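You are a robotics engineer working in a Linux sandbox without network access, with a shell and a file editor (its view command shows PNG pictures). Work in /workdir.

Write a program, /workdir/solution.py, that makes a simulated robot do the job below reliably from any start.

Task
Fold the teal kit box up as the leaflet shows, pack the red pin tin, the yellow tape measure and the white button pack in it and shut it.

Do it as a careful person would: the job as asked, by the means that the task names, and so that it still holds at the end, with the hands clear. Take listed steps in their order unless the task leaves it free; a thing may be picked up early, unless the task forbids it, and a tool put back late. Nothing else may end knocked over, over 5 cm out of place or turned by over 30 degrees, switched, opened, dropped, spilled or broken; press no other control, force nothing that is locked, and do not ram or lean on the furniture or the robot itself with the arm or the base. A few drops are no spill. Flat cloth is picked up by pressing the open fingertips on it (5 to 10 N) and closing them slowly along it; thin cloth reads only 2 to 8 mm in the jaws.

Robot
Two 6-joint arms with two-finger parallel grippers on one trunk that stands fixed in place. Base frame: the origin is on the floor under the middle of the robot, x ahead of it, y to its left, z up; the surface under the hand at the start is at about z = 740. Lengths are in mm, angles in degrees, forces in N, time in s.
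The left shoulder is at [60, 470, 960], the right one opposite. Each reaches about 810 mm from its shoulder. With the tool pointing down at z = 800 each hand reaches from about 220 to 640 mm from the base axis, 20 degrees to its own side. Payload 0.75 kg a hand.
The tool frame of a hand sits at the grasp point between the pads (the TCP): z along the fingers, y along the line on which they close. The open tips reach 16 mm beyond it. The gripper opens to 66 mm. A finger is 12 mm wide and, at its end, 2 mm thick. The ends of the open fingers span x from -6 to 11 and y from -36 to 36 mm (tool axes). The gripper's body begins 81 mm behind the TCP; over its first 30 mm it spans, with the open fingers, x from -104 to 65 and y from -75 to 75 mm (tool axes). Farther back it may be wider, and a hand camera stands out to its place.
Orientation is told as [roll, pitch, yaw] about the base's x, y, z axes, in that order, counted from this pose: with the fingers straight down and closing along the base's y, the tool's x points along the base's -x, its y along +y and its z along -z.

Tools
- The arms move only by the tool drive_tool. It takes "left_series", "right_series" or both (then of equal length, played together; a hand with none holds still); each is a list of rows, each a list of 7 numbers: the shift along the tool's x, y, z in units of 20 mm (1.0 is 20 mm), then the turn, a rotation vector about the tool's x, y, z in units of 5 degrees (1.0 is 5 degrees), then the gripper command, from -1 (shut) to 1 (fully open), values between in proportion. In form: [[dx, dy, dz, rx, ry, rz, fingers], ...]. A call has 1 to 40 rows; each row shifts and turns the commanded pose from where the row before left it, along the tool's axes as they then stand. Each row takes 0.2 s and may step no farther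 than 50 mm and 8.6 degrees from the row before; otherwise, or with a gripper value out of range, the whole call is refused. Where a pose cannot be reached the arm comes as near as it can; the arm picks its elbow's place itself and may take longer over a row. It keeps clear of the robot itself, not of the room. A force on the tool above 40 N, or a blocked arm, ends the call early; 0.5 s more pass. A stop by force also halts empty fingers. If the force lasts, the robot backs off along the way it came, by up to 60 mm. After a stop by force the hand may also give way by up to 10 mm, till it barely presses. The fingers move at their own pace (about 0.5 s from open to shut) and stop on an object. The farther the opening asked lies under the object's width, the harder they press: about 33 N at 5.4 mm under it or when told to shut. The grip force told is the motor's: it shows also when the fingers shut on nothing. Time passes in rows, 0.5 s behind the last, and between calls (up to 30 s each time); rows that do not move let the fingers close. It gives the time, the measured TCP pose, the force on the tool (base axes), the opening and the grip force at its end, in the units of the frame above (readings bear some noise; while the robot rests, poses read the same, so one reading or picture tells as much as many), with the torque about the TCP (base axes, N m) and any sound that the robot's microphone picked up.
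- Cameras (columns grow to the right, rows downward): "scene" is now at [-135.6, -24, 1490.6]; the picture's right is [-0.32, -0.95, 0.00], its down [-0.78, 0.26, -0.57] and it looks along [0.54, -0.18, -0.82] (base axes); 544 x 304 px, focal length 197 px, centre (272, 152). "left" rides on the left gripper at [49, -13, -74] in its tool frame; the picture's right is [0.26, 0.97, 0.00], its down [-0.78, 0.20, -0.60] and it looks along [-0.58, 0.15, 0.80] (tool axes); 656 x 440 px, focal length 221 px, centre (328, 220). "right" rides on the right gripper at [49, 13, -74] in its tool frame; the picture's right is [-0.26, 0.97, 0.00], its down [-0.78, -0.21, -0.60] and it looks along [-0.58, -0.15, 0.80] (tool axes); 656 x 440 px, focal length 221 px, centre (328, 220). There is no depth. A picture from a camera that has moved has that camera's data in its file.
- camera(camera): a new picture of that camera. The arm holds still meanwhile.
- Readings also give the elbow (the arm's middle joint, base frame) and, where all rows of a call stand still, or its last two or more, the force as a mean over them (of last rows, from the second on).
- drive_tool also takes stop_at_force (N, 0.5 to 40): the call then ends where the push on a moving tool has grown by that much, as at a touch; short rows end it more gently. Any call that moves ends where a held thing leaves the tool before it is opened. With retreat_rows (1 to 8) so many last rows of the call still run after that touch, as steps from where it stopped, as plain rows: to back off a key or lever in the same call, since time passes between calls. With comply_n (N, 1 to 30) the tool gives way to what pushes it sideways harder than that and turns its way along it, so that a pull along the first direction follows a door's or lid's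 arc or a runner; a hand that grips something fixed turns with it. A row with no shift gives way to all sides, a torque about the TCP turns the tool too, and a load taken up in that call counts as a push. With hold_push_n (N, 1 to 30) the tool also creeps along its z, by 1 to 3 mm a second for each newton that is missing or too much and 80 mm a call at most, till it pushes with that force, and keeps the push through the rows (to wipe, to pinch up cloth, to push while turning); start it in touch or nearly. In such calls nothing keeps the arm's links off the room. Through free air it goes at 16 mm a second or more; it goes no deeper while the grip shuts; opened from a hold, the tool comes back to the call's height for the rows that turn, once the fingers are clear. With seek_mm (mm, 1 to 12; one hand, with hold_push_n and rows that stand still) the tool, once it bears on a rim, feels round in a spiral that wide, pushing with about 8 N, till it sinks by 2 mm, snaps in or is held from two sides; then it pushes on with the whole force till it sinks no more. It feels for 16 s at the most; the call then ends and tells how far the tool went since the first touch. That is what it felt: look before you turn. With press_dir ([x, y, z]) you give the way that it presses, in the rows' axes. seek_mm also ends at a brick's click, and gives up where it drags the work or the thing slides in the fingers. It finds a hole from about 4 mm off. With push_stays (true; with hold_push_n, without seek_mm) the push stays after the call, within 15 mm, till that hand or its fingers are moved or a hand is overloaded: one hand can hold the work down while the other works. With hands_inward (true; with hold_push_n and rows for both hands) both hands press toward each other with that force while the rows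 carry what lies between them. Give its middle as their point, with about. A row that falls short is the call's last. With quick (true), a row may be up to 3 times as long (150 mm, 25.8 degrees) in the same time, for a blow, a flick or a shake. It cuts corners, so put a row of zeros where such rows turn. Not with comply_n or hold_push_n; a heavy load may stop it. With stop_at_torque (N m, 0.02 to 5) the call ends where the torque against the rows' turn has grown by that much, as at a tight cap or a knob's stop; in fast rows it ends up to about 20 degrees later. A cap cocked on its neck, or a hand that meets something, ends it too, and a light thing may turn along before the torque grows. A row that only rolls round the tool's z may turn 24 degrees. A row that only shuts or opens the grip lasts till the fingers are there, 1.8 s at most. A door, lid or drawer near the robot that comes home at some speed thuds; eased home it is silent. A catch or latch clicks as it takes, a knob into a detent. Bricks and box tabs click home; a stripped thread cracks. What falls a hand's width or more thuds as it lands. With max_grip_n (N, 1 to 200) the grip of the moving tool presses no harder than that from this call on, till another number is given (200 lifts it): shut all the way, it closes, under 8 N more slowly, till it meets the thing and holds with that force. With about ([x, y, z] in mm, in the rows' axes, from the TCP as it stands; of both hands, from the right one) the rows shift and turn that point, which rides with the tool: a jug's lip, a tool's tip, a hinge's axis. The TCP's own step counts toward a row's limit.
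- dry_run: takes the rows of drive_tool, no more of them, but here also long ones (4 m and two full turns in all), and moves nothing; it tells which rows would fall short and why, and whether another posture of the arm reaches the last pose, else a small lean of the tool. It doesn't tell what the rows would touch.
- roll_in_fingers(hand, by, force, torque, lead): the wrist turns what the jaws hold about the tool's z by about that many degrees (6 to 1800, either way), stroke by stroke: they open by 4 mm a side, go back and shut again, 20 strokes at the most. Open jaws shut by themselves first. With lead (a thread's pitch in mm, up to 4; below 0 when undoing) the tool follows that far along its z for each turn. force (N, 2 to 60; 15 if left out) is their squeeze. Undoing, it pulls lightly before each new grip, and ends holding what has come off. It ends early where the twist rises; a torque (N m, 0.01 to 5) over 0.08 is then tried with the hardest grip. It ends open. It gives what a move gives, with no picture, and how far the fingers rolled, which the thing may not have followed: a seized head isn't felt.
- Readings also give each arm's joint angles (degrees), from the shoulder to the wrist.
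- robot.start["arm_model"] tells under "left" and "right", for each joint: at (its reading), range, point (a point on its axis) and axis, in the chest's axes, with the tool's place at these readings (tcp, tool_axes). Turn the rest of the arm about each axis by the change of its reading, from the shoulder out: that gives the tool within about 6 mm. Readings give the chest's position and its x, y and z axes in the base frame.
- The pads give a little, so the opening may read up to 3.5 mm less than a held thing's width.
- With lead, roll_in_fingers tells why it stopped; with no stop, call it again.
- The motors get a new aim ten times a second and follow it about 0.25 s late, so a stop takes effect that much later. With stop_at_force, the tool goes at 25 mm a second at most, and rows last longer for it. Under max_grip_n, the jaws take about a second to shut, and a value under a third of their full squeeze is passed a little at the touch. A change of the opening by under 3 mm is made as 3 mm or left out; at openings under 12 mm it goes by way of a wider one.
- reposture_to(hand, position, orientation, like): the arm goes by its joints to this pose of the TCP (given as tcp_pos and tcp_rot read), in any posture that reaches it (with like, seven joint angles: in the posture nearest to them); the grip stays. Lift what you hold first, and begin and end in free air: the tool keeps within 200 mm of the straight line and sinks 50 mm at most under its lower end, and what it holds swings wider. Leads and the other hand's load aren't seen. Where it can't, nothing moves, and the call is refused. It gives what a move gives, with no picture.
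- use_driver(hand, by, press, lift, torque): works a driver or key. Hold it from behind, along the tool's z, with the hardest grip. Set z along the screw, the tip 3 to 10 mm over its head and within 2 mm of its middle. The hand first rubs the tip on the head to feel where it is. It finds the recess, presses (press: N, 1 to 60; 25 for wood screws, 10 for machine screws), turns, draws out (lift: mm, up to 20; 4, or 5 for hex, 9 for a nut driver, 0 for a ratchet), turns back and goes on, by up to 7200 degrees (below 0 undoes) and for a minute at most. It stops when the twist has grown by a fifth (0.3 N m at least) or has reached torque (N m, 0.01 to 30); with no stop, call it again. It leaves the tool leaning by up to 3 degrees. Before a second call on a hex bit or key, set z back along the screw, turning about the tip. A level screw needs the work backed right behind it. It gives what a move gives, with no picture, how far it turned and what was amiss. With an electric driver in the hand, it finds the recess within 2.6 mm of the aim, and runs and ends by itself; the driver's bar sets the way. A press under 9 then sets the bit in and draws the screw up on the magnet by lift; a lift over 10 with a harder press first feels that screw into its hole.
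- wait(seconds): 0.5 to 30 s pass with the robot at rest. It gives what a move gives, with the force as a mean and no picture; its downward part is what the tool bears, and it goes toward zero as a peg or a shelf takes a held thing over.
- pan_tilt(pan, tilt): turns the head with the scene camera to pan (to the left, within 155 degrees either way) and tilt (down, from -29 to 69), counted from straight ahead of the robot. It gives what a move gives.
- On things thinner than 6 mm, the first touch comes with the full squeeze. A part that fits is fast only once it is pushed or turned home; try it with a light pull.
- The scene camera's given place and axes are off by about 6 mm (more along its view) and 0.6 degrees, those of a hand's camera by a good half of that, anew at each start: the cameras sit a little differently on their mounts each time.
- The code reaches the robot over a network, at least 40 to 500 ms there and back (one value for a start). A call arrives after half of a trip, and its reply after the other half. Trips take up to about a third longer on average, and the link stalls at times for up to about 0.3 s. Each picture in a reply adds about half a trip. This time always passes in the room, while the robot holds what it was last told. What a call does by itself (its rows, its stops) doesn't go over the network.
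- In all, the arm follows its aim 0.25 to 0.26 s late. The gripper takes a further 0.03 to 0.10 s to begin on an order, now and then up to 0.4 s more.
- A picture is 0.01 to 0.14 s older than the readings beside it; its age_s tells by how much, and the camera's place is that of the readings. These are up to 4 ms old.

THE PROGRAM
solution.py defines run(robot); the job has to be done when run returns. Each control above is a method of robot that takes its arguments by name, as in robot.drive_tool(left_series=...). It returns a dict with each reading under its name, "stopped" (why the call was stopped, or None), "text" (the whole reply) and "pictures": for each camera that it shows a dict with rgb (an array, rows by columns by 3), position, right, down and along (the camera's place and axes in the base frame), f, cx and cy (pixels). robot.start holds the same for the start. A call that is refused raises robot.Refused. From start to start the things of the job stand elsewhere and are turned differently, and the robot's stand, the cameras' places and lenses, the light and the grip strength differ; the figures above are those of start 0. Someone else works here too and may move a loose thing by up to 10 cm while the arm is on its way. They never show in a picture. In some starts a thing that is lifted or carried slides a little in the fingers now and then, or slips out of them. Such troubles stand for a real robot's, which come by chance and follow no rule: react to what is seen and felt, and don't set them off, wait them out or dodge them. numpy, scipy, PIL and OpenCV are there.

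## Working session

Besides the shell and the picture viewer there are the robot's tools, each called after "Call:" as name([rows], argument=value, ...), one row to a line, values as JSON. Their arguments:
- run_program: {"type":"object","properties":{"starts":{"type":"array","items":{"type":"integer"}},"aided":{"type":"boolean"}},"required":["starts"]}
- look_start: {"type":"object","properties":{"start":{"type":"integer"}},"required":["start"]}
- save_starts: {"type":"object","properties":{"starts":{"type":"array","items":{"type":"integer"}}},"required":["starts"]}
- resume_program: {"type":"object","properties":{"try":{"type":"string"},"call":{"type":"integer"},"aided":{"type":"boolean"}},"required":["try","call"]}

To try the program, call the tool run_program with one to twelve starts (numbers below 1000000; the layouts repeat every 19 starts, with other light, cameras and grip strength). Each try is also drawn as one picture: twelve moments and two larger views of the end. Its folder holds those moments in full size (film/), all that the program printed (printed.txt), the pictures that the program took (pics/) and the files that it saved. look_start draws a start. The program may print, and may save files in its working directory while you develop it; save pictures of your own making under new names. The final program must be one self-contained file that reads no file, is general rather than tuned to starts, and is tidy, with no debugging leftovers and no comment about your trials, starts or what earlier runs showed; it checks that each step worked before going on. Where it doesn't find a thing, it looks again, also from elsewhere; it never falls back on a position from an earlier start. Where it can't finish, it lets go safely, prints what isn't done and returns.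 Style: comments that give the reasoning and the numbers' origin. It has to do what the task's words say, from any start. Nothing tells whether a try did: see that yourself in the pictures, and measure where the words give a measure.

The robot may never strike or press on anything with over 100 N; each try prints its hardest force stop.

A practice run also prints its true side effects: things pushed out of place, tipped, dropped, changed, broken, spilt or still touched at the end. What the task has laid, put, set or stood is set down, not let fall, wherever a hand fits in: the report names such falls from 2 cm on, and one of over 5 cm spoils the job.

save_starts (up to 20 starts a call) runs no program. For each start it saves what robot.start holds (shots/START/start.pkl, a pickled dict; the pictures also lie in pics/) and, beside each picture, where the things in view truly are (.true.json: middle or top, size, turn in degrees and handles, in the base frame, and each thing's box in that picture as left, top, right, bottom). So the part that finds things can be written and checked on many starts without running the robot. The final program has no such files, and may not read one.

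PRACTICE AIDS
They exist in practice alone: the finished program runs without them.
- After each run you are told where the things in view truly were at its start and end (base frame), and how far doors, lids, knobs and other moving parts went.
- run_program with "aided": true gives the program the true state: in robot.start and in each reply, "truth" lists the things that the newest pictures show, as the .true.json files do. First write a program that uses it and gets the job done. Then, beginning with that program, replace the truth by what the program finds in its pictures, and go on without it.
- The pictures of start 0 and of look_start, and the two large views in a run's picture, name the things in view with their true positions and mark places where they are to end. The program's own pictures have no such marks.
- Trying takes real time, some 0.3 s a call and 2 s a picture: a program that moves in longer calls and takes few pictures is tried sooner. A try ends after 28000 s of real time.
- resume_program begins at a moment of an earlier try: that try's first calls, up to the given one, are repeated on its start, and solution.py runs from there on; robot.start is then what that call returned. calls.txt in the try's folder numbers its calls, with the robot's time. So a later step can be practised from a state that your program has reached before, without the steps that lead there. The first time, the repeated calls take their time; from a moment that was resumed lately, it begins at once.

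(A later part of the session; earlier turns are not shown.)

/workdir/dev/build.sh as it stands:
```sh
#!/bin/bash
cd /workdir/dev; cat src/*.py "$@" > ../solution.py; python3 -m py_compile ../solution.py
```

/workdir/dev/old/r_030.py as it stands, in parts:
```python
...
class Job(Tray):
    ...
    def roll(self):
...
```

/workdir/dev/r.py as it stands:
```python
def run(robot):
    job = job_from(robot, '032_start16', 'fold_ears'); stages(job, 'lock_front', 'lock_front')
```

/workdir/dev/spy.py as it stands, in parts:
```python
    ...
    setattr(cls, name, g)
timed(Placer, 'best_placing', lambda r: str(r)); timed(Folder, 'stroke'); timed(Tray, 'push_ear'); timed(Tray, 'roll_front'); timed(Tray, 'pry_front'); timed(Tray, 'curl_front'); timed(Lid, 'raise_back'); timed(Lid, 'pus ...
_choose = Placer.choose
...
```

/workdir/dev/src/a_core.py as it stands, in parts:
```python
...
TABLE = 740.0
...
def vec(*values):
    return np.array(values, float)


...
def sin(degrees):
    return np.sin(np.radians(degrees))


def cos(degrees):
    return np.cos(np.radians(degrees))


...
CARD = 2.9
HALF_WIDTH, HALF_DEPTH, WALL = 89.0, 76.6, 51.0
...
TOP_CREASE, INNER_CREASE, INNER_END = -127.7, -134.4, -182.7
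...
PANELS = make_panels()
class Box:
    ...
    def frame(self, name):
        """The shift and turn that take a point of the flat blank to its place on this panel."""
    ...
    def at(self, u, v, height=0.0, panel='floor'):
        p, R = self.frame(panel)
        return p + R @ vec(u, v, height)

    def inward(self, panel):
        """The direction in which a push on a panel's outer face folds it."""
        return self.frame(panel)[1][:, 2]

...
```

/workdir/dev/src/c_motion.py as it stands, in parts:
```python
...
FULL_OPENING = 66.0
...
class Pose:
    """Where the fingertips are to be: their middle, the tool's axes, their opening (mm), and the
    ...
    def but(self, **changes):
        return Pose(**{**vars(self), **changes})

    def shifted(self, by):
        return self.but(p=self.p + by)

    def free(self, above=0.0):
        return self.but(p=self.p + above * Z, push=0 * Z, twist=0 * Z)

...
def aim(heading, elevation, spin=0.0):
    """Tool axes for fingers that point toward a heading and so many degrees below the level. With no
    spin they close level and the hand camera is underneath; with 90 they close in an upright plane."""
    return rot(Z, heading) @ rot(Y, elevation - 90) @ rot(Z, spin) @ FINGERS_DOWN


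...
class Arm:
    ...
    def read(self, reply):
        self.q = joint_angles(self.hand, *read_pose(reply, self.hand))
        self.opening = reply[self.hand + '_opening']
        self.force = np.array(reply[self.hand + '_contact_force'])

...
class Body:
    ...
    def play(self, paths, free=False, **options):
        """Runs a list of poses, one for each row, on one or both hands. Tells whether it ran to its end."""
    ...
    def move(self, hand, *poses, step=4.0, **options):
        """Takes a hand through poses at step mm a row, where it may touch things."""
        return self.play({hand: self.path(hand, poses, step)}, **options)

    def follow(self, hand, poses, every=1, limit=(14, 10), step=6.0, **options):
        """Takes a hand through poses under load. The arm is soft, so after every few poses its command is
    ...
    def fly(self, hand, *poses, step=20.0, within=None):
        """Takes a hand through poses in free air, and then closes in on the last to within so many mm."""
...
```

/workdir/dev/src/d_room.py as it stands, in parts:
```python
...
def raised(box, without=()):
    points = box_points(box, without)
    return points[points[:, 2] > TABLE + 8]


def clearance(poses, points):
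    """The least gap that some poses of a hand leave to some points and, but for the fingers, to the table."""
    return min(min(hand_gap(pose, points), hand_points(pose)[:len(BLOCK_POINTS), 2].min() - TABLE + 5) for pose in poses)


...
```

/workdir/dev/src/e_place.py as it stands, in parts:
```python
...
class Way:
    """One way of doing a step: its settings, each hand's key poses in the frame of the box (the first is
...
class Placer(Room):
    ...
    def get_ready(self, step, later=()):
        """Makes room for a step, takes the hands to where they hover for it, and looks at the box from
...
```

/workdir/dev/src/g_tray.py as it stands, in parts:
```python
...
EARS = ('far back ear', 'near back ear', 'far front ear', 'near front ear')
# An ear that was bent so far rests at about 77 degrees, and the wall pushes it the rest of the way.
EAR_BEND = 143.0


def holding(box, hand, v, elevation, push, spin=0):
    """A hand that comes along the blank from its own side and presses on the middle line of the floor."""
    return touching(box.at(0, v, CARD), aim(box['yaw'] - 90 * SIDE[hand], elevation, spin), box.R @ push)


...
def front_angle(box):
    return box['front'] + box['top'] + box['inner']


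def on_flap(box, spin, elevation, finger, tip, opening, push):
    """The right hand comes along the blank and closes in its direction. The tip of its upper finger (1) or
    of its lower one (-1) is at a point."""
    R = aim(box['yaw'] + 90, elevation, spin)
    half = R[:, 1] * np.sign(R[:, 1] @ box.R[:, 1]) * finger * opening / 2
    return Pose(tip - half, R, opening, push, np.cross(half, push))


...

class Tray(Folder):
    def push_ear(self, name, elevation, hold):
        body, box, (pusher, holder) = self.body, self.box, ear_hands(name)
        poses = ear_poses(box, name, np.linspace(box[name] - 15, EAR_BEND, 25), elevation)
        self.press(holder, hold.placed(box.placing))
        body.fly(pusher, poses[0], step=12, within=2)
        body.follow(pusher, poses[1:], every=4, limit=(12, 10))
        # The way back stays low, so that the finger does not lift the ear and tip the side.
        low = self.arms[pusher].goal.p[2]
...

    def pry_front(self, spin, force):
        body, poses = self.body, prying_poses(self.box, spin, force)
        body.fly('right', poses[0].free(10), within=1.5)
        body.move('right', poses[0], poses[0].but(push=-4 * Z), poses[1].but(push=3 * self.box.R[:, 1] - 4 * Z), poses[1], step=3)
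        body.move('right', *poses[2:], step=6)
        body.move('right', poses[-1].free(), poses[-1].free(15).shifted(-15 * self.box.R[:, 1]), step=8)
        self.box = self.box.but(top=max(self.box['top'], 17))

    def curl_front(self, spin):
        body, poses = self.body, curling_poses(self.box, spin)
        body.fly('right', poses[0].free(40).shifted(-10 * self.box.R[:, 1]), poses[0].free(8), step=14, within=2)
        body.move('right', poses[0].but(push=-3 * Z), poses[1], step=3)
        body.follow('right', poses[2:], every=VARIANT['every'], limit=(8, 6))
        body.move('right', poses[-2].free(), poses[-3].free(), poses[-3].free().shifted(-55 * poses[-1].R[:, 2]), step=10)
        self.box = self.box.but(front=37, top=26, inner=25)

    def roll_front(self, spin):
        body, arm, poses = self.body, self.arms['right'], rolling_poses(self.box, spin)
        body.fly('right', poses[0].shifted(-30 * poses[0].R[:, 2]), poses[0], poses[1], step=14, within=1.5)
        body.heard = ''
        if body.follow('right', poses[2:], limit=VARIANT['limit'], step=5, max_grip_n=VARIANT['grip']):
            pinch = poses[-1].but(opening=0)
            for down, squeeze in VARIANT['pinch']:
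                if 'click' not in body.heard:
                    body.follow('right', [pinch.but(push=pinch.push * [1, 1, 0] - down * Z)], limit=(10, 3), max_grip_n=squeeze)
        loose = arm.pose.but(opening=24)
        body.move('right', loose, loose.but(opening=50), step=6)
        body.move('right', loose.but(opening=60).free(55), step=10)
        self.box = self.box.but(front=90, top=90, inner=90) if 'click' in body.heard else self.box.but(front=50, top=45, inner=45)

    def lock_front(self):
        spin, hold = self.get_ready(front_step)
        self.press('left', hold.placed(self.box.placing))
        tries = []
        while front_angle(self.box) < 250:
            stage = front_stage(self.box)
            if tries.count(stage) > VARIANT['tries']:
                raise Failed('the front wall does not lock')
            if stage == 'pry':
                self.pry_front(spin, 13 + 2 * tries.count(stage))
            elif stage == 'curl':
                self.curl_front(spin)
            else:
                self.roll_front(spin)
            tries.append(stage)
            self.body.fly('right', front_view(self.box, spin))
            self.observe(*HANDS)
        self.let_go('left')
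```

```bash
cd /workdir/dev
sed 's/  */ /g; s/\[ /[/g; s/ \]/]/g' /workdir/runs/032_start16/log.txt | grep -n "stroke\|push_ear\|CHECK" | cut -c1-140 | sed -n '30,150p'
```

```text
71: 68 stroke l [109 3 33] e[0.3 2.7 -0.5] F[2 -1 1] o66 g0 | 
72: 69 stroke l [109 1 34] e[0.5 1. 0.5] F[-8 7 2] o66 g0 | 
73: 70 stroke l [109 0 34] e[1. 0.5 0.4] F[-4 4 3] o66 g0 | 
74: 71 stroke l [108 0 12] e[0.1 -0.3 0.3] F[0 0 1] o66 g0 | 
75: 72 stroke l [108 1 2] e[-0.6 1.2 -0.7] F[7 -5 14] o66 g0 | z=741
77: 74 stroke l [90 5 22] e[-0.7 5.3 0.9] F[5 -1 17] o48 g31 | x=336 y=124 F=57.1
78: 75 stroke l [104 -5 19] e[-3.6 -4.9 3.5] F[-7 5 2] o64 g0 | x=332 y=120 yaw=-2 F=33.8
79: 76 stroke l [103 -4 83] e[-5. -4. 1.4] F[-6 5 0] o64 g0 | 
81: margin strokes_on 12.0
82:>stroke far left 0 165 30
83: 78 stroke l [105 -1 45] e[0.5 -0.9 3.] F[1 0 2] o64 g0 | 
84: 79 stroke l [104 0 43] e[-0.2 -0.3 0.9] F[0 1 3] o64 g0 | 
85: 80 stroke l [105 0 11] e[0.6 -0.5 -0.5] F[1 1 3] o64 g0 | 
86: 81 stroke l [105 1 3] e[0.4 0.7 -0.3] F[6 -4 14] o64 g0 | 
87: 82 stroke l [91 3 20] e[6.9 3.2 2.1] F[6 -4 17] o40 g6 | x=321 y=121 yaw=-1 F=81.8
88: 83 stroke l [76 3 6] e[2.6 2.6 1.3] F[2 -2 19] o5 g0 | x=324 y=120 F=134 Fb=-1.4 Ff=-1.4
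89: 84 stroke l [104 -1 15] e[0. -1. -0.1] F[-6 5 2] o66 g0 | x=321 y=119 yaw=-3 z=742 F=71.4
90: 85 stroke l [105 -1 79] e[0.6 -0.9 -2.8] F[-6 5 0] o66 g0 | 
92: margin strokes_on 12.0
95: margin strokes_on 11.2
98: margin strokes_on 12.0
99:>stroke far left 0 165 30
100: 91 stroke l [82 0 63] e[2.4 0.1 1.2] F[1 0 2] o66 g0 | 
101: 92 stroke l [82 1 62] e[1.8 0.5 0.6] F[0 -1 2] o66 g0 | 
102: 93 stroke l [81 1 61] e[1. 1. -0.4] F[5 -4 -1] o66 g0 | 
103: 94 stroke l [80 2 59] e[-0.3 1.8 -2.9] F[6 -6 -1] o66 g0 | 
104: 95 stroke l [79 1 61] e[-0.5 0.7 -0.3] F[0 1 -4] o66 g0 | 
105: 96 stroke l [78 1 9] e[-2. 1. -2.] F[-2 2 2] o66 g0 | 
106: 97 stroke l [81 -1 10] e[0.5 -1. -1.4] F[1 -1 -1] o66 g0 | 
107: 98 stroke l [80 0 11] e[0. -0.2 -0.8] F[-1 0 -3] o66 g0 | 
108: 99 stroke l [80 1 2] e[0.2 1.1 -0.5] F[5 -4 11] o66 g0 | z=741
109: 100 stroke l [68 2 22] e[-0. 2.1 0.7] F[3 -1 17] o55 g0 | x=320 F=101.4
110: 101 stroke l [60 3 14] e[8.2 3. 6.7] F[8 -4 16] o15 g7 | x=319 y=120 F=142.7 Fb=-12.4 Ff=-12.3
111: 102 stroke l [81 -1 20] e[1. -1.4 4.5] F[-2 1 -2] o64 g0 | x=316 y=119 z=742 F=78.7 Fb=-0.8 Ff=-0.8
112: 103 stroke l [80 1 81] e[0.5 1.2 -0.5] F[0 0 -3] o64 g0 | 
114: margin strokes_on 12.0
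115:>stroke far left 0 165 30
116: 105 stroke l [78 0 66] e[0.9 -0.5 2.9] F[0 -1 3] o60 g0 | 
117: 106 stroke l [78 0 64] e[0.4 -0.2 0.6] F[1 -1 2] o60 g0 | 
118: 107 stroke l [77 1 12] e[-0. 0.8 0.4] F[0 0 2] o60 g0 | 
119: 108 stroke l [77 0 3] e[-0. -0. -0.4] F[5 -5 12] o60 g0 | z=741
120: 109 stroke l [66 1 22] e[-1.4 1. 0.4] F[3 0 18] o54 g0 | x=314 y=120 F=101.9
121: 110 stroke l [59 2 14] e[6.9 1.7 6.5] F[5 -1 19] o15 g8 | x=313 F=143.3 Fb=-13.7 Ff=-13.5
122: 111 stroke l [76 0 14] e[-1.1 -0. -0.8] F[0 -1 -5] o61 g0 | x=310 y=119 yaw=-4 z=742 F=81.5 Fb=-0.9 Ff=-0.8
123: 112 stroke l [77 0 82] e[-0.4 -0.2 0.3] F[-1 0 -4] o65 g0 | 
125: margin strokes_on 12.0
126:>stroke far left 0 165 30
127: 114 stroke l [76 -1 65] e[-0.2 -1.4 0.8] F[1 1 2] o58 g0 | 
128: 115 stroke l [76 -1 64] e[-0.4 -1.3 0.4] F[2 -2 2] o58 g0 | 
129: 116 stroke l [75 0 63] e[-0.8 0.1 -1.] F[1 -1 0] o58 g0 | 
130: 117 stroke l [75 0 62] e[-1. 0.2 -1.5] F[1 -2 -2] o58 g0 | 
131: 118 stroke l [76 0 63] e[-0.4 0.1 -0.6] F[0 0 -3] o58 g0 | 
132: 119 stroke l [76 1 11] e[-0.4 1.2 -0.7] F[0 -1 2] o58 g0 | 
133: 120 stroke l [77 0 3] e[0.8 -0. -0.4] F[6 -5 12] o58 g0 | x=309 z=741
134: 121 stroke l [67 1 22] e[-0.4 1.4 0.5] F[2 -1 15] o55 g0 | x=307 y=120 yaw=-3 F=100.1
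135: 122 stroke l [59 2 14] e[7.6 1.9 6.3] F[7 -4 18] o15 g7 | y=121 F=142.8 Fb=-12.7 Ff=-12.5
136: 123 stroke l [77 1 15] e[0.7 0.8 -0.2] F[1 -2 -4] o58 g0 | x=305 y=120 yaw=-4 z=742 F=82.5 Fb=-1.2 Ff=-1
137: 124 stroke l [78 0 82] e[1.4 0.3 0.5] F[-1 0 -3] o64 g0 | 
139: margin strokes_on -25.0
158: margin strokes_on 12.0
162: margin strokes_on 12.0
163:>stroke near left 0 165 30
164: 149 stroke l [-110 1 15] e[4.7 1.4 1.2] F[1 0 2] o60 g0 | 
165: 150 stroke l [-115 0 13] e[0.2 -0.4 -0.3] F[-2 3 1] o60 g0 | 
166: 151 stroke l [-115 -3 1] e[-0.3 -3.5 -0.1] F[5 -4 23] o61 g2 | z=741
167: 152 stroke l [-100 3 16] e[2. 2.9 -7.3] F[-1 -1 13] o32 g0 | x=395 y=123 yaw=6
168: 153 stroke l [-114 -1 14] e[0.4 -0.7 -1.] F[4 -6 -2] o60 g0 | x=400 y=122 yaw=7 z=742
169: 154 stroke l [-114 -1 81] e[1.3 -0.8 -0.5] F[3 -6 -2] o64 g0 | 
171: margin strokes_on 12.0
172:>stroke near left 0 165 30
173: 156 stroke l [-115 0 14] e[-0.1 0.1 0.1] F[0 0 3] o61 g0 | 
174: 157 stroke l [-117 0 1] e[-1.9 -0.1 -0.1] F[3 -3 26] o62 g1 | z=741
175: 158 stroke l [-99 4 15] e[2.6 3.6 -7.9] F[-2 0 13] o31 g0 | x=396 y=123 yaw=6
176: 159 stroke l [-115 0 15] e[-0.7 -0. -0.2] F[4 -5 -4] o60 g0 | x=401 y=121 yaw=7 z=742
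177: 160 stroke l [-115 -1 82] e[-0.2 -0.7 0.2] F[3 -6 -2] o66 g0 | 
179: margin strokes_on 12.0
180:>stroke near left 0 165 30
181: 162 stroke l [-115 0 14] e[0.3 0.4 0.2] F[1 1 2] o62 g0 | 
182: 163 stroke l [-116 0 1] e[-0.8 0.3 -0.2] F[5 -2 27] o61 g0 | z=741
183: 164 stroke l [-99 5 15] e[2.6 5.1 -8.4] F[-3 0 13] o29 g0 | x=396 y=123 yaw=6 N=5
184: 165 stroke l [-116 -1 14] e[-1. -0.9 -1.3] F[3 -6 -4] o59 g0 | x=402 y=121 yaw=7 z=742
185: 166 stroke l [-117 0 82] e[-1.9 0.3 0.3] F[4 -6 -3] o65 g0 | 
187: margin strokes_on 12.0
188:>stroke near left 0 165 30
189: 168 stroke l [-115 -1 18] e[-0.4 -1.4 0.6] F[0 -1 2] o62 g0 | 
190: 169 stroke l [-114 1 17] e[1.1 0.5 -1.] F[-1 -1 2] o62 g0 | 
191: 170 stroke l [-115 -1 18] e[0. -0.6 -0.3] F[-1 5 1] o62 g0 | 
192: 171 stroke l [-115 -3 1] e[0.4 -3.3 -0.5] F[5 -2 24] o61 g0 | x=401 z=741
193: 172 stroke l [-106 -2 22] e[-4.2 -1.7 -0.7] F[-6 1 23] o47 g5 | N=56
194: 173 stroke l [-114 -1 14] e[0.4 -1.5 -1.4] F[4 -8 -4] o61 g0 | x=405 y=122 z=742 N=25.4
195: 174 stroke l [-115 0 80] e[0.2 -0.3 -1.7] F[4 -6 -4] o64 g0 | 
197: margin strokes_on 12.0
198:>stroke near left 0 165 30
199: 176 stroke l [-109 1 34] e[-0.9 1. -1.2] F[-1 3 2] o64 g0 | 
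200: 177 stroke l [-108 0 35] e[-0.7 0.3 -0.2] F[-3 5 2] o64 g0 | 
201: 178 stroke l [-108 1 11] e[-0.4 1.5 0.] F[0 -1 2] o64 g0 | 
202: 179 stroke l [-107 0 12] e[0.5 0.3 0.4] F[-3 6 1] o64 g0 | 
203: 180 stroke l [-108 0 3] e[-0.3 0.2 -0.1] F[-1 5 22] o64 g1 | z=741
204: 181 stroke l [-95 2 22] e[-5.7 2. 1.3] F[-8 5 26] o48 g6 | x=406 N=75.7
205: 182 stroke l [-108 0 15] e[-0.7 0.4 -0.8] F[3 -7 -5] o63 g0 | x=417 y=126 yaw=9 z=742 N=35.3 Ff=0.1
206: 183 stroke l [-107 2 81] e[0.7 2.2 -0.4] F[3 -6 -2] o63 g0 | 
208: margin strokes_on 12.0
211: margin strokes_on 12.0
212:>stroke near left 55 165 30
213: 187 stroke l [-104 55 43] e[-0.5 -0.5 0.4] F[1 0 2] o63 g0 | 
214: 188 stroke l [-104 54 11] e[0.1 -0.5 -0.9] F[0 0 3] o63 g0 | 
215: 189 stroke l [-104 55 3] e[-0.4 0.2 -0.2] F[0 5 22] o64 g0 | z=741
216: 190 stroke l [-84 57 17] e[-1.8 1.6 -0.] F[-4 2 24] o35 g0 | x=416 N=108
217: 191 stroke l [-77 58 7] e[-4.8 2.6 2.] F[-7 5 26] o9 g18 | x=414 y=127 N=144.5 Nf=-21.9 Nb=-21.9
218: 192 stroke l [-104 54 16] e[-0.5 -0.5 0.3] F[4 -6 -4] o66 g0 | x=420 y=126 z=742 N=76 Nf=-4.6 Nb=-4.6
219: 193 stroke l [-104 56 82] e[0.1 0.5 0.1] F[4 -5 -3] o66 g0 | 
221: margin strokes_on 12.0
224: margin strokes_on 12.0
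225:>stroke near left 0 165 30
226: 197 stroke l [-79 0 64] e[-0.4 0. 0.6] F[1 -1 2] o66 g0 | 
227: 198 stroke l [-76 -1 12] e[2.3 -0.5 0.9] F[0 -2 3] o66 g0 | 
228: 199 stroke l [-79 0 10] e[-0.6 0.2 -1.8] F[3 -6 -2] o66 g0 | 
229: 200 stroke l [-79 -1 12] e[-0. -0.5 0.4] F[2 -2 -4] o66 g0 | 
230: 201 stroke l [-79 0 2] e[0. -0.4 -0.5] F[-1 1 21] o63 g0 | x=419 y=125 z=741
231: 202 stroke l [-69 1 21] e[-1. 1.1 -0.3] F[-4 2 22] o54 g0 | x=418 N=104
232: 203 stroke l [-61 2 12] e[-8.9 1.9 4.2] F[-8 6 26] o16 g10 | N=147.9 Nf=-25.2 Nb=-25.4
```

```bash
cd /workdir/dev; python3 - <<'EOF'
s=open('src/g_tray.py').read()
a=s.index("def on_flap"); b=s.index("class Tray")
new='''def on_flap(box, elevation, finger, tip, opening, push, moment=0.0):
    """The right hand comes along the blank and closes in its direction. The tip of its upper finger (1) or
    of its lower one (-1) is at a point."""
    R = aim(box['yaw'] + 90, elevation, -90)
    half = R[:, 1] * np.sign(R[:, 1] @ box.R[:, 1]) * finger * opening / 2
    return Pose(tip - half, R, opening, push, np.cross(half, push) + moment * box.R @ PANELS['top'].axis)


def beyond(box, table):
    """The rows of a table of (front, top, inner, ...) that the flap has not reached yet, each with the box bent so."""
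    rows = [row for row in table if sum(row[:3]) > front_angle(box) + 2] or table[-1:]
    return [(box.but({name: max(angle, box[name]) for name, angle in zip(('front', 'top', 'inner'), row)}), *row[3:]) for row in rows]


def prying_poses(box, force):
    """The lower finger scrapes along the table to the rim of the flat flap and bears on it endwise, so hard
    that friction lifts the rim as the hand rises. One of the creases then gives, and the rim stays off the table."""
    poses = [on_flap(box, 80, -1, bent.at(0, INNER_END, 0.3, 'inner'), 40, bent.frame('inner')[1] @ vec(0, share * force, up))
             for bent, share, up in [(box, 1, -4)] + beyond(box, [
                 (1, 1, 1, 1, 0), (2.5, 3, 2.5, 1, 1.5), (4, 6, 5, 1, 2), (5, 10, 9, 1, 2.7), (6, 15, 13, 1, 3.5), (7, 22, 16, 0.8, 3)])]
    return [poses[0].free().shifted(-5 * box.R[:, 1]), *poses]


def wedging_poses(box):
    """The lower finger goes under the raised rim like a wedge, lifts the flap, and slides down it to the front wall."""
    poses = []
    for front, depth, push in ((0, 6, (3, -2)), (7, 8, (3.5, 1.5)), (18, 14, (3, 1.5)), (30, 22, (3, 1))):
        bent = box.but(front=box['front'] + front, top=box['top'] + min(front, 7), inner=box['inner'] + min(front, 6))
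        if not poses or bent['front'] < WEDGE - 8:
            rim, slope = bent.at(0, INNER_END, 0, 'inner'), max(front_angle(bent), WEDGE)
            tip = rim + box.R @ vec(0, cos(slope), -sin(slope)) * min(depth, (rim[2] - TABLE - 1.4) / sin(WEDGE))
            poses.append(on_flap(box, WEDGE, -1, tip, 44, box.R @ vec(0, *push)))
    bent = box.but(front=WEDGE)
    poses += [on_flap(box, WEDGE, -1, bent.at(0, v, 0, panel), 44, bent.frame('front')[1] @ vec(0, 1.5, 3))
              for v, panel in ((INNER_CREASE - 8, 'inner'), (TOP_CREASE + 4, 'front'))]
    return [poses[0].free().shifted(-8 * box.R[:, 1]), *poses]


def clamping_pose(box, front, elevation, push, moment):
    """The shut fingers hold the flap up to the first crease of the top and a little beyond it."""
    bend = min(elevation - front, 90)
    bent = box.but(front=front, top=elevation - front)
    tips = bent.at(0, TOP_CREASE + 4 * cos(bend) - CARD / 2 * sin(bend), CARD / 2 + sin(bend), 'top')
    return on_flap(box, elevation, 0, tips, 0, push * bent.inward('front'), moment)


def creasing_poses(box, steepest):
    """The hand turns up and takes the front wall down onto the table, which bends the one crease that it does not clamp."""
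    return [clamping_pose(box, front, WEDGE + share * (steepest - WEDGE), push, moment) for front, share, push, moment in (
        (WEDGE, 0, 3, 0), (44, 0.2, -4, 300), (34, 0.4, -5.5, 330), (23, 0.6, -7, 330), (12, 0.8, -8, 330), (0, 1, -12, 330))]


def rolling_poses(box):
    """The upper fingertip takes the inner wall over and down, close to the creases, and at last drags it downward,
    which keeps the top square. The lower finger lies against the front wall, which must not lean in."""
    V, poses = box.R[:, 1], []
    for bent, radius, elevation, push in [(box, 22, 45, (0, 0))] + beyond(box, VARIANT['roll']):
        elevation = max(elevation, front_angle(bent) - 175)
        tip, wall = bent.at(0, INNER_CREASE - radius, 0, 'inner'), bent.inward('front')
        opening = (tip - bent.at(0, -HALF_DEPTH, 0, 'front')) @ wall / ((sin(elevation) * V + cos(elevation) * Z) @ wall)
        poses.append(on_flap(box, elevation, 1, tip, max(opening, 9), box.R @ vec(0, *push)))
    poses[0] = poses[0].but(opening=poses[1].opening).shifted(-6 * box.inward('inner'))
    return [poses[0].shifted(-30 * poses[0].R[:, 2]), *poses]


def front_stage(box):
    if box['top'] > 34 or front_angle(box) > 100:
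        return 'roll'
    return 'crease' if box.at(0, INNER_END, 0, 'inner')[2] > TABLE + 4 else 'pry'


def front_view(box):
    """Where the right hand waits and looks while it works on the front."""
    return Pose(box.at(0, -165, 115), aim(box['yaw'] + 90, 62, -90), FULL_OPENING)


def front_step(box):
    box = box.but({side: max(box[side], 80) for side in ('far', 'near')}).but({ear: max(box[ear], 75) for ear in EARS})
    # The holder leans toward the front, against the push that the other hand gives.
    hold = holding(box, 'left', 40, 48, vec(0, -3, -21))
    rolling = rolling_poses(box.but(front=24, top=50, inner=10))
    for steepest in (108, 100):
        early = [prying_poses(box, 13)[1], wedging_poses(box)[0], creasing_poses(box, steepest)[-1], clamping_pose(box, 55, steepest, 3, 0)]
        keys = [front_view(box), *early * (front_stage(box) != 'roll'), rolling[0], rolling[-7], rolling[-1]]
        yield Way((steepest, hold), {'left': [hold.free(70), hold], 'right': keys}, clearance([hold], raised(box)) + 6)


'''
s=s[:a]+new+s[b:]
s=s.replace("EAR_BEND = 143.0\n","EAR_BEND = 143.0\n# The slope of the hand that goes under the front flap; at a lesser one its rail would meet the things on the board.\nWEDGE = 52.0\n")
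a=s.index("    def pry_front"); b=s.index("        body.heard = ''")
s=s[:a]+'''    def pry_front(self, force):
        body, poses = self.body, prying_poses(self.box, force)
        body.fly('right', poses[0].free(10), within=1.5)
        body.move('right', poses[0], poses[0].but(push=-4 * Z), poses[1].but(push=3 * self.box.R[:, 1] - 4 * Z), poses[1], step=3)
        body.move('right', *poses[2:], step=5)
        body.move('right', poses[-1].free(), poses[-1].free(15).shifted(-15 * self.box.R[:, 1]), step=8)
        self.box = self.box.but(top=self.box['top'] + 7, inner=self.box['inner'] + 7)

    def crease_top(self, steepest):
        body, box = self.body, self.box
        wedging, creasing = wedging_poses(box), creasing_poses(box, steepest)
        body.fly('right', wedging[0].free(40).shifted(-10 * box.R[:, 1]), wedging[0].free(8), step=14, within=2)
        body.move('right', wedging[0].but(push=-3 * Z), wedging[1], step=3)
        body.follow('right', wedging[2:] + wedging[-1:], every=2, limit=(8, 6))
        body.follow('right', [creasing[0].but(opening=13)] * 2, limit=(8, 6), max_grip_n=200)
        body.play({'right': [creasing[0].shifted(self.arms['right'].ahead)] * 3})
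        body.follow('right', creasing[1:], every=VARIANT['every'], limit=(8, 6), step=8)
        body.move('right', clamping_pose(box, 0, steepest, -3, 100), max_grip_n=10)
        body.move('right', *[clamping_pose(box, front, steepest, 3.5, 0) for front in (18, 36, 55)], step=8)
        loose = clamping_pose(box, 40, steepest - 12, 0, 0).but(opening=50)
        body.move('right', loose, loose.shifted(-70 * loose.R[:, 2]), step=12)
        self.box = box.but(front=24, top=50, inner=10)

    def roll_front(self):
        body, arm, poses = self.body, self.arms['right'], rolling_poses(self.box)
        body.fly('right', poses[0].shifted(-30 * poses[0].R[:, 2]), poses[0], poses[1], step=14, within=1.5)
'''+s[b:]
s=s.replace("spin, hold = self.get_ready(front_step)","steepest, hold = self.get_ready(front_step)")
s=s.replace("self.pry_front(spin, 13","self.pry_front(13").replace("stage == 'curl'","stage == 'crease'").replace("self.curl_front(spin)","self.crease_top(steepest)").replace("self.roll_front(spin)","self.roll_front()").replace("front_view(self.box, spin)","front_view(self.box)")
open('src/g_tray.py','w').write(s)
EOF
sed -i "s/'curl_front'/'crease_top'/" spy.py
cat > variant.py <<'EOF'
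VARIANT = dict(roll=[(42,58,14,22,45,(3,0)), (60,62,17,22,45,(3.2,-1)), (74,66,20,22,45,(3,-2.5)), (82,72,25,22,48,(2.6,-5)), (85,78,33,22,55,(2.3,-7.5)),
    (86,84,43,22,65,(2,-9.5)), (87,87,54,23,75,(2.5,-12)), (89,89,64,25,84,(3.7,-14)), (90,90,73,27,90,(4.7,-15)), (90,91,82,30,93,(5.4,-16)), (90,93,87,32,95,(6,-16))],
    limit=(10, 6), grip=25, pinch=((16, 14), (19, 20), (22, 25)), tries=1, every=1, tuck=(88, 84, 165))
EOF
./build.sh spy.py truth.py variant.py r.py; python3 stub.py 16 | tail -1;  sed 's/  */ /g' /tmp/off/log16.txt | sed -n '/>pry_front/,/>stroke/p' | cut -c1-60 | head -32
```

```text
16 foot 536 calls 340 t 829 pics 89 cpu 18 [385. 117.  -4.] [[366, 120, -5], [402, 120, 5], [390, 120, 0], [348, 80, 25], [402, 80, 5], [372, 60, 0]]
>pry_front 13
 131 pry_front r [ 0 -168 14] e[-0. -0. 0.] F[0 0 0] o40 g0 
 132 pry_front r [ 0 -163 4] e[ 0. -0. 0.] F[0 0 0] o40 g0 |
 133 pry_front r [ 0 -148 48] e[0. 0. 0.] F[0 0 0] o40 g0 | 
 134 pry_front r [ 0 -163 63] e[0. 0. 0.] F[0 0 0] o40 g0 | 
 135 lock_front r [ 0 -165 115] e[-0. -0. 0.] F[0 0 0] o66 g
>crease_top 100
 136 crease_top r [ 0 -169 29] e[ 0. -0. 0.] F[0 0 0] o44 g0
 137 crease_top r [ 0 -161 21] e[-0. 0. 0.] F[0 0 0] o44 g0 
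 138 crease_top r [ 0 -140 56] e[-0. -0. 0.] F[0 0 0] o44 g0
 139 crease_top r [ 0 -99 68] e[0. 0. 0.] F[0 0 0] o44 g0 | 
 140 crease_top r [ 0 -89 51] e[ 0. 0. -0.] F[0 0 0] o44 g0 
 141 crease_top r [ 0 -106 39] e[ 0. 0. -0.] F[0 0 0] o13 g0
 142 crease_top r [ 0 -106 39] e[-0. -0. -0.] F[0 0 0] o13 g
 143 crease_top r [ 0 -106 39] e[-0. 0. -0.] F[0 0 0] o0 g0 
 144 crease_top r [ 0 -111 34] e[0. 0. 0.] F[0 0 0] o0 g0 | 
 145 crease_top r [ 0 -118 28] e[ 0. -0. 0.] F[0 0 0] o0 g0 
 146 crease_top r [ 0 -123 21] e[-0. 0. -0.] F[0 0 0] o0 g0 
 147 crease_top r [ 0 -126 13] e[-0. -0. -0.] F[0 0 0] o0 g0
 148 crease_top r [ 0 -126 3] e[ 0. 0. -0.] F[0 0 0] o0 g0 |
 149 crease_top r [ 0 -126 3] e[ 0. 0. -0.] F[0 0 0] o0 g0 |
 150 crease_top r [ 0 -106 41] e[-0. -0. 0.] F[0 0 0] o0 g0 
 151 crease_top r [ 0 -117 103] e[ 0. -0. -0.] F[0 0 0] o50 
 152 lock_front r [ 0 -165 115] e[-0. 0. 0.] F[0 0 0] o66 g0
>roll_front
 153 roll_front r [ 0 -144 40] e[ 0. -0. 0.] F[0 0 0] o28 g0
 154 roll_front r [ 0 -116 53] e[0. 0. 0.] F[0 0 0] o28 g0 |
 155 roll_front r [ 0 -93 56] e[-0. -0. -0.] F[0 0 0] o30 g0
 156 roll_front r [ 0 -77 52] e[ 0. 0. -0.] F[0 0 0] o34 g0 
 157 roll_front r [ 0 -69 45] e[ 0. -0. 0.] F[0 0 0] o36 g0 
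 158 roll_front r [ 0 -67 40] e[ 0. 0. -0.] F[0 0 0] o34 g0 
 159 roll_front r [ 0 -67 37] e[-0. 0. 0.] F[0 0 0] o28 g0 |
```

```bash
cd /workdir/dev; ls; wc -l src/*.py; cat r.py variant.py; ls /workdir
```

```text
a_core.py
all.sh
b_vision.py
ba.py
build.sh
c_motion.py
cal.py
devtools.py
e1.py
env.py
fing.py
hinges.py
kin.py
lg
lib0.py
lib1.py
mont.py
off.py
old
r.py
rect.py
rob0.py
spy.py
src
st.py
stiff.py
stub.py
test1.py
trk.py
trk2.py
trueposes.npy
truth.py
util.py
variant.py
x33.py
x34.py
  241 src/a_core.py
  277 src/b_vision.py
  215 src/c_motion.py
  186 src/d_room.py
  166 src/e_place.py
  126 src/f_stroke.py
  223 src/g_tray.py
  144 src/h_lid.py
   68 src/i_pack.py
   56 src/j_job.py
 1702 total
def run(robot):
    job = job_from(robot, '032_start16', 'fold_ears'); stages(job, 'lock_front', 'lock_front')
VARIANT = dict(roll=[(42,58,14,22,45,(3,0)), (60,62,17,22,45,(3.2,-1)), (74,66,20,22,45,(3,-2.5)), (82,72,25,22,48,(2.6,-5)), (85,78,33,22,55,(2.3,-7.5)),
    (86,84,43,22,65,(2,-9.5)), (87,87,54,23,75,(2.5,-12)), (89,89,64,25,84,(3.7,-14)), (90,90,73,27,90,(4.7,-15)), (90,91,82,30,93,(5.4,-16)), (90,93,87,32,95,(6,-16))],
    limit=(10, 6), grip=25, pinch=((16, 14), (19, 20), (22, 25)), tries=1, every=1, tuck=(88, 84, 165))
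__pycache__
dev
pics
runs
shots
solution.py
start0
v
```

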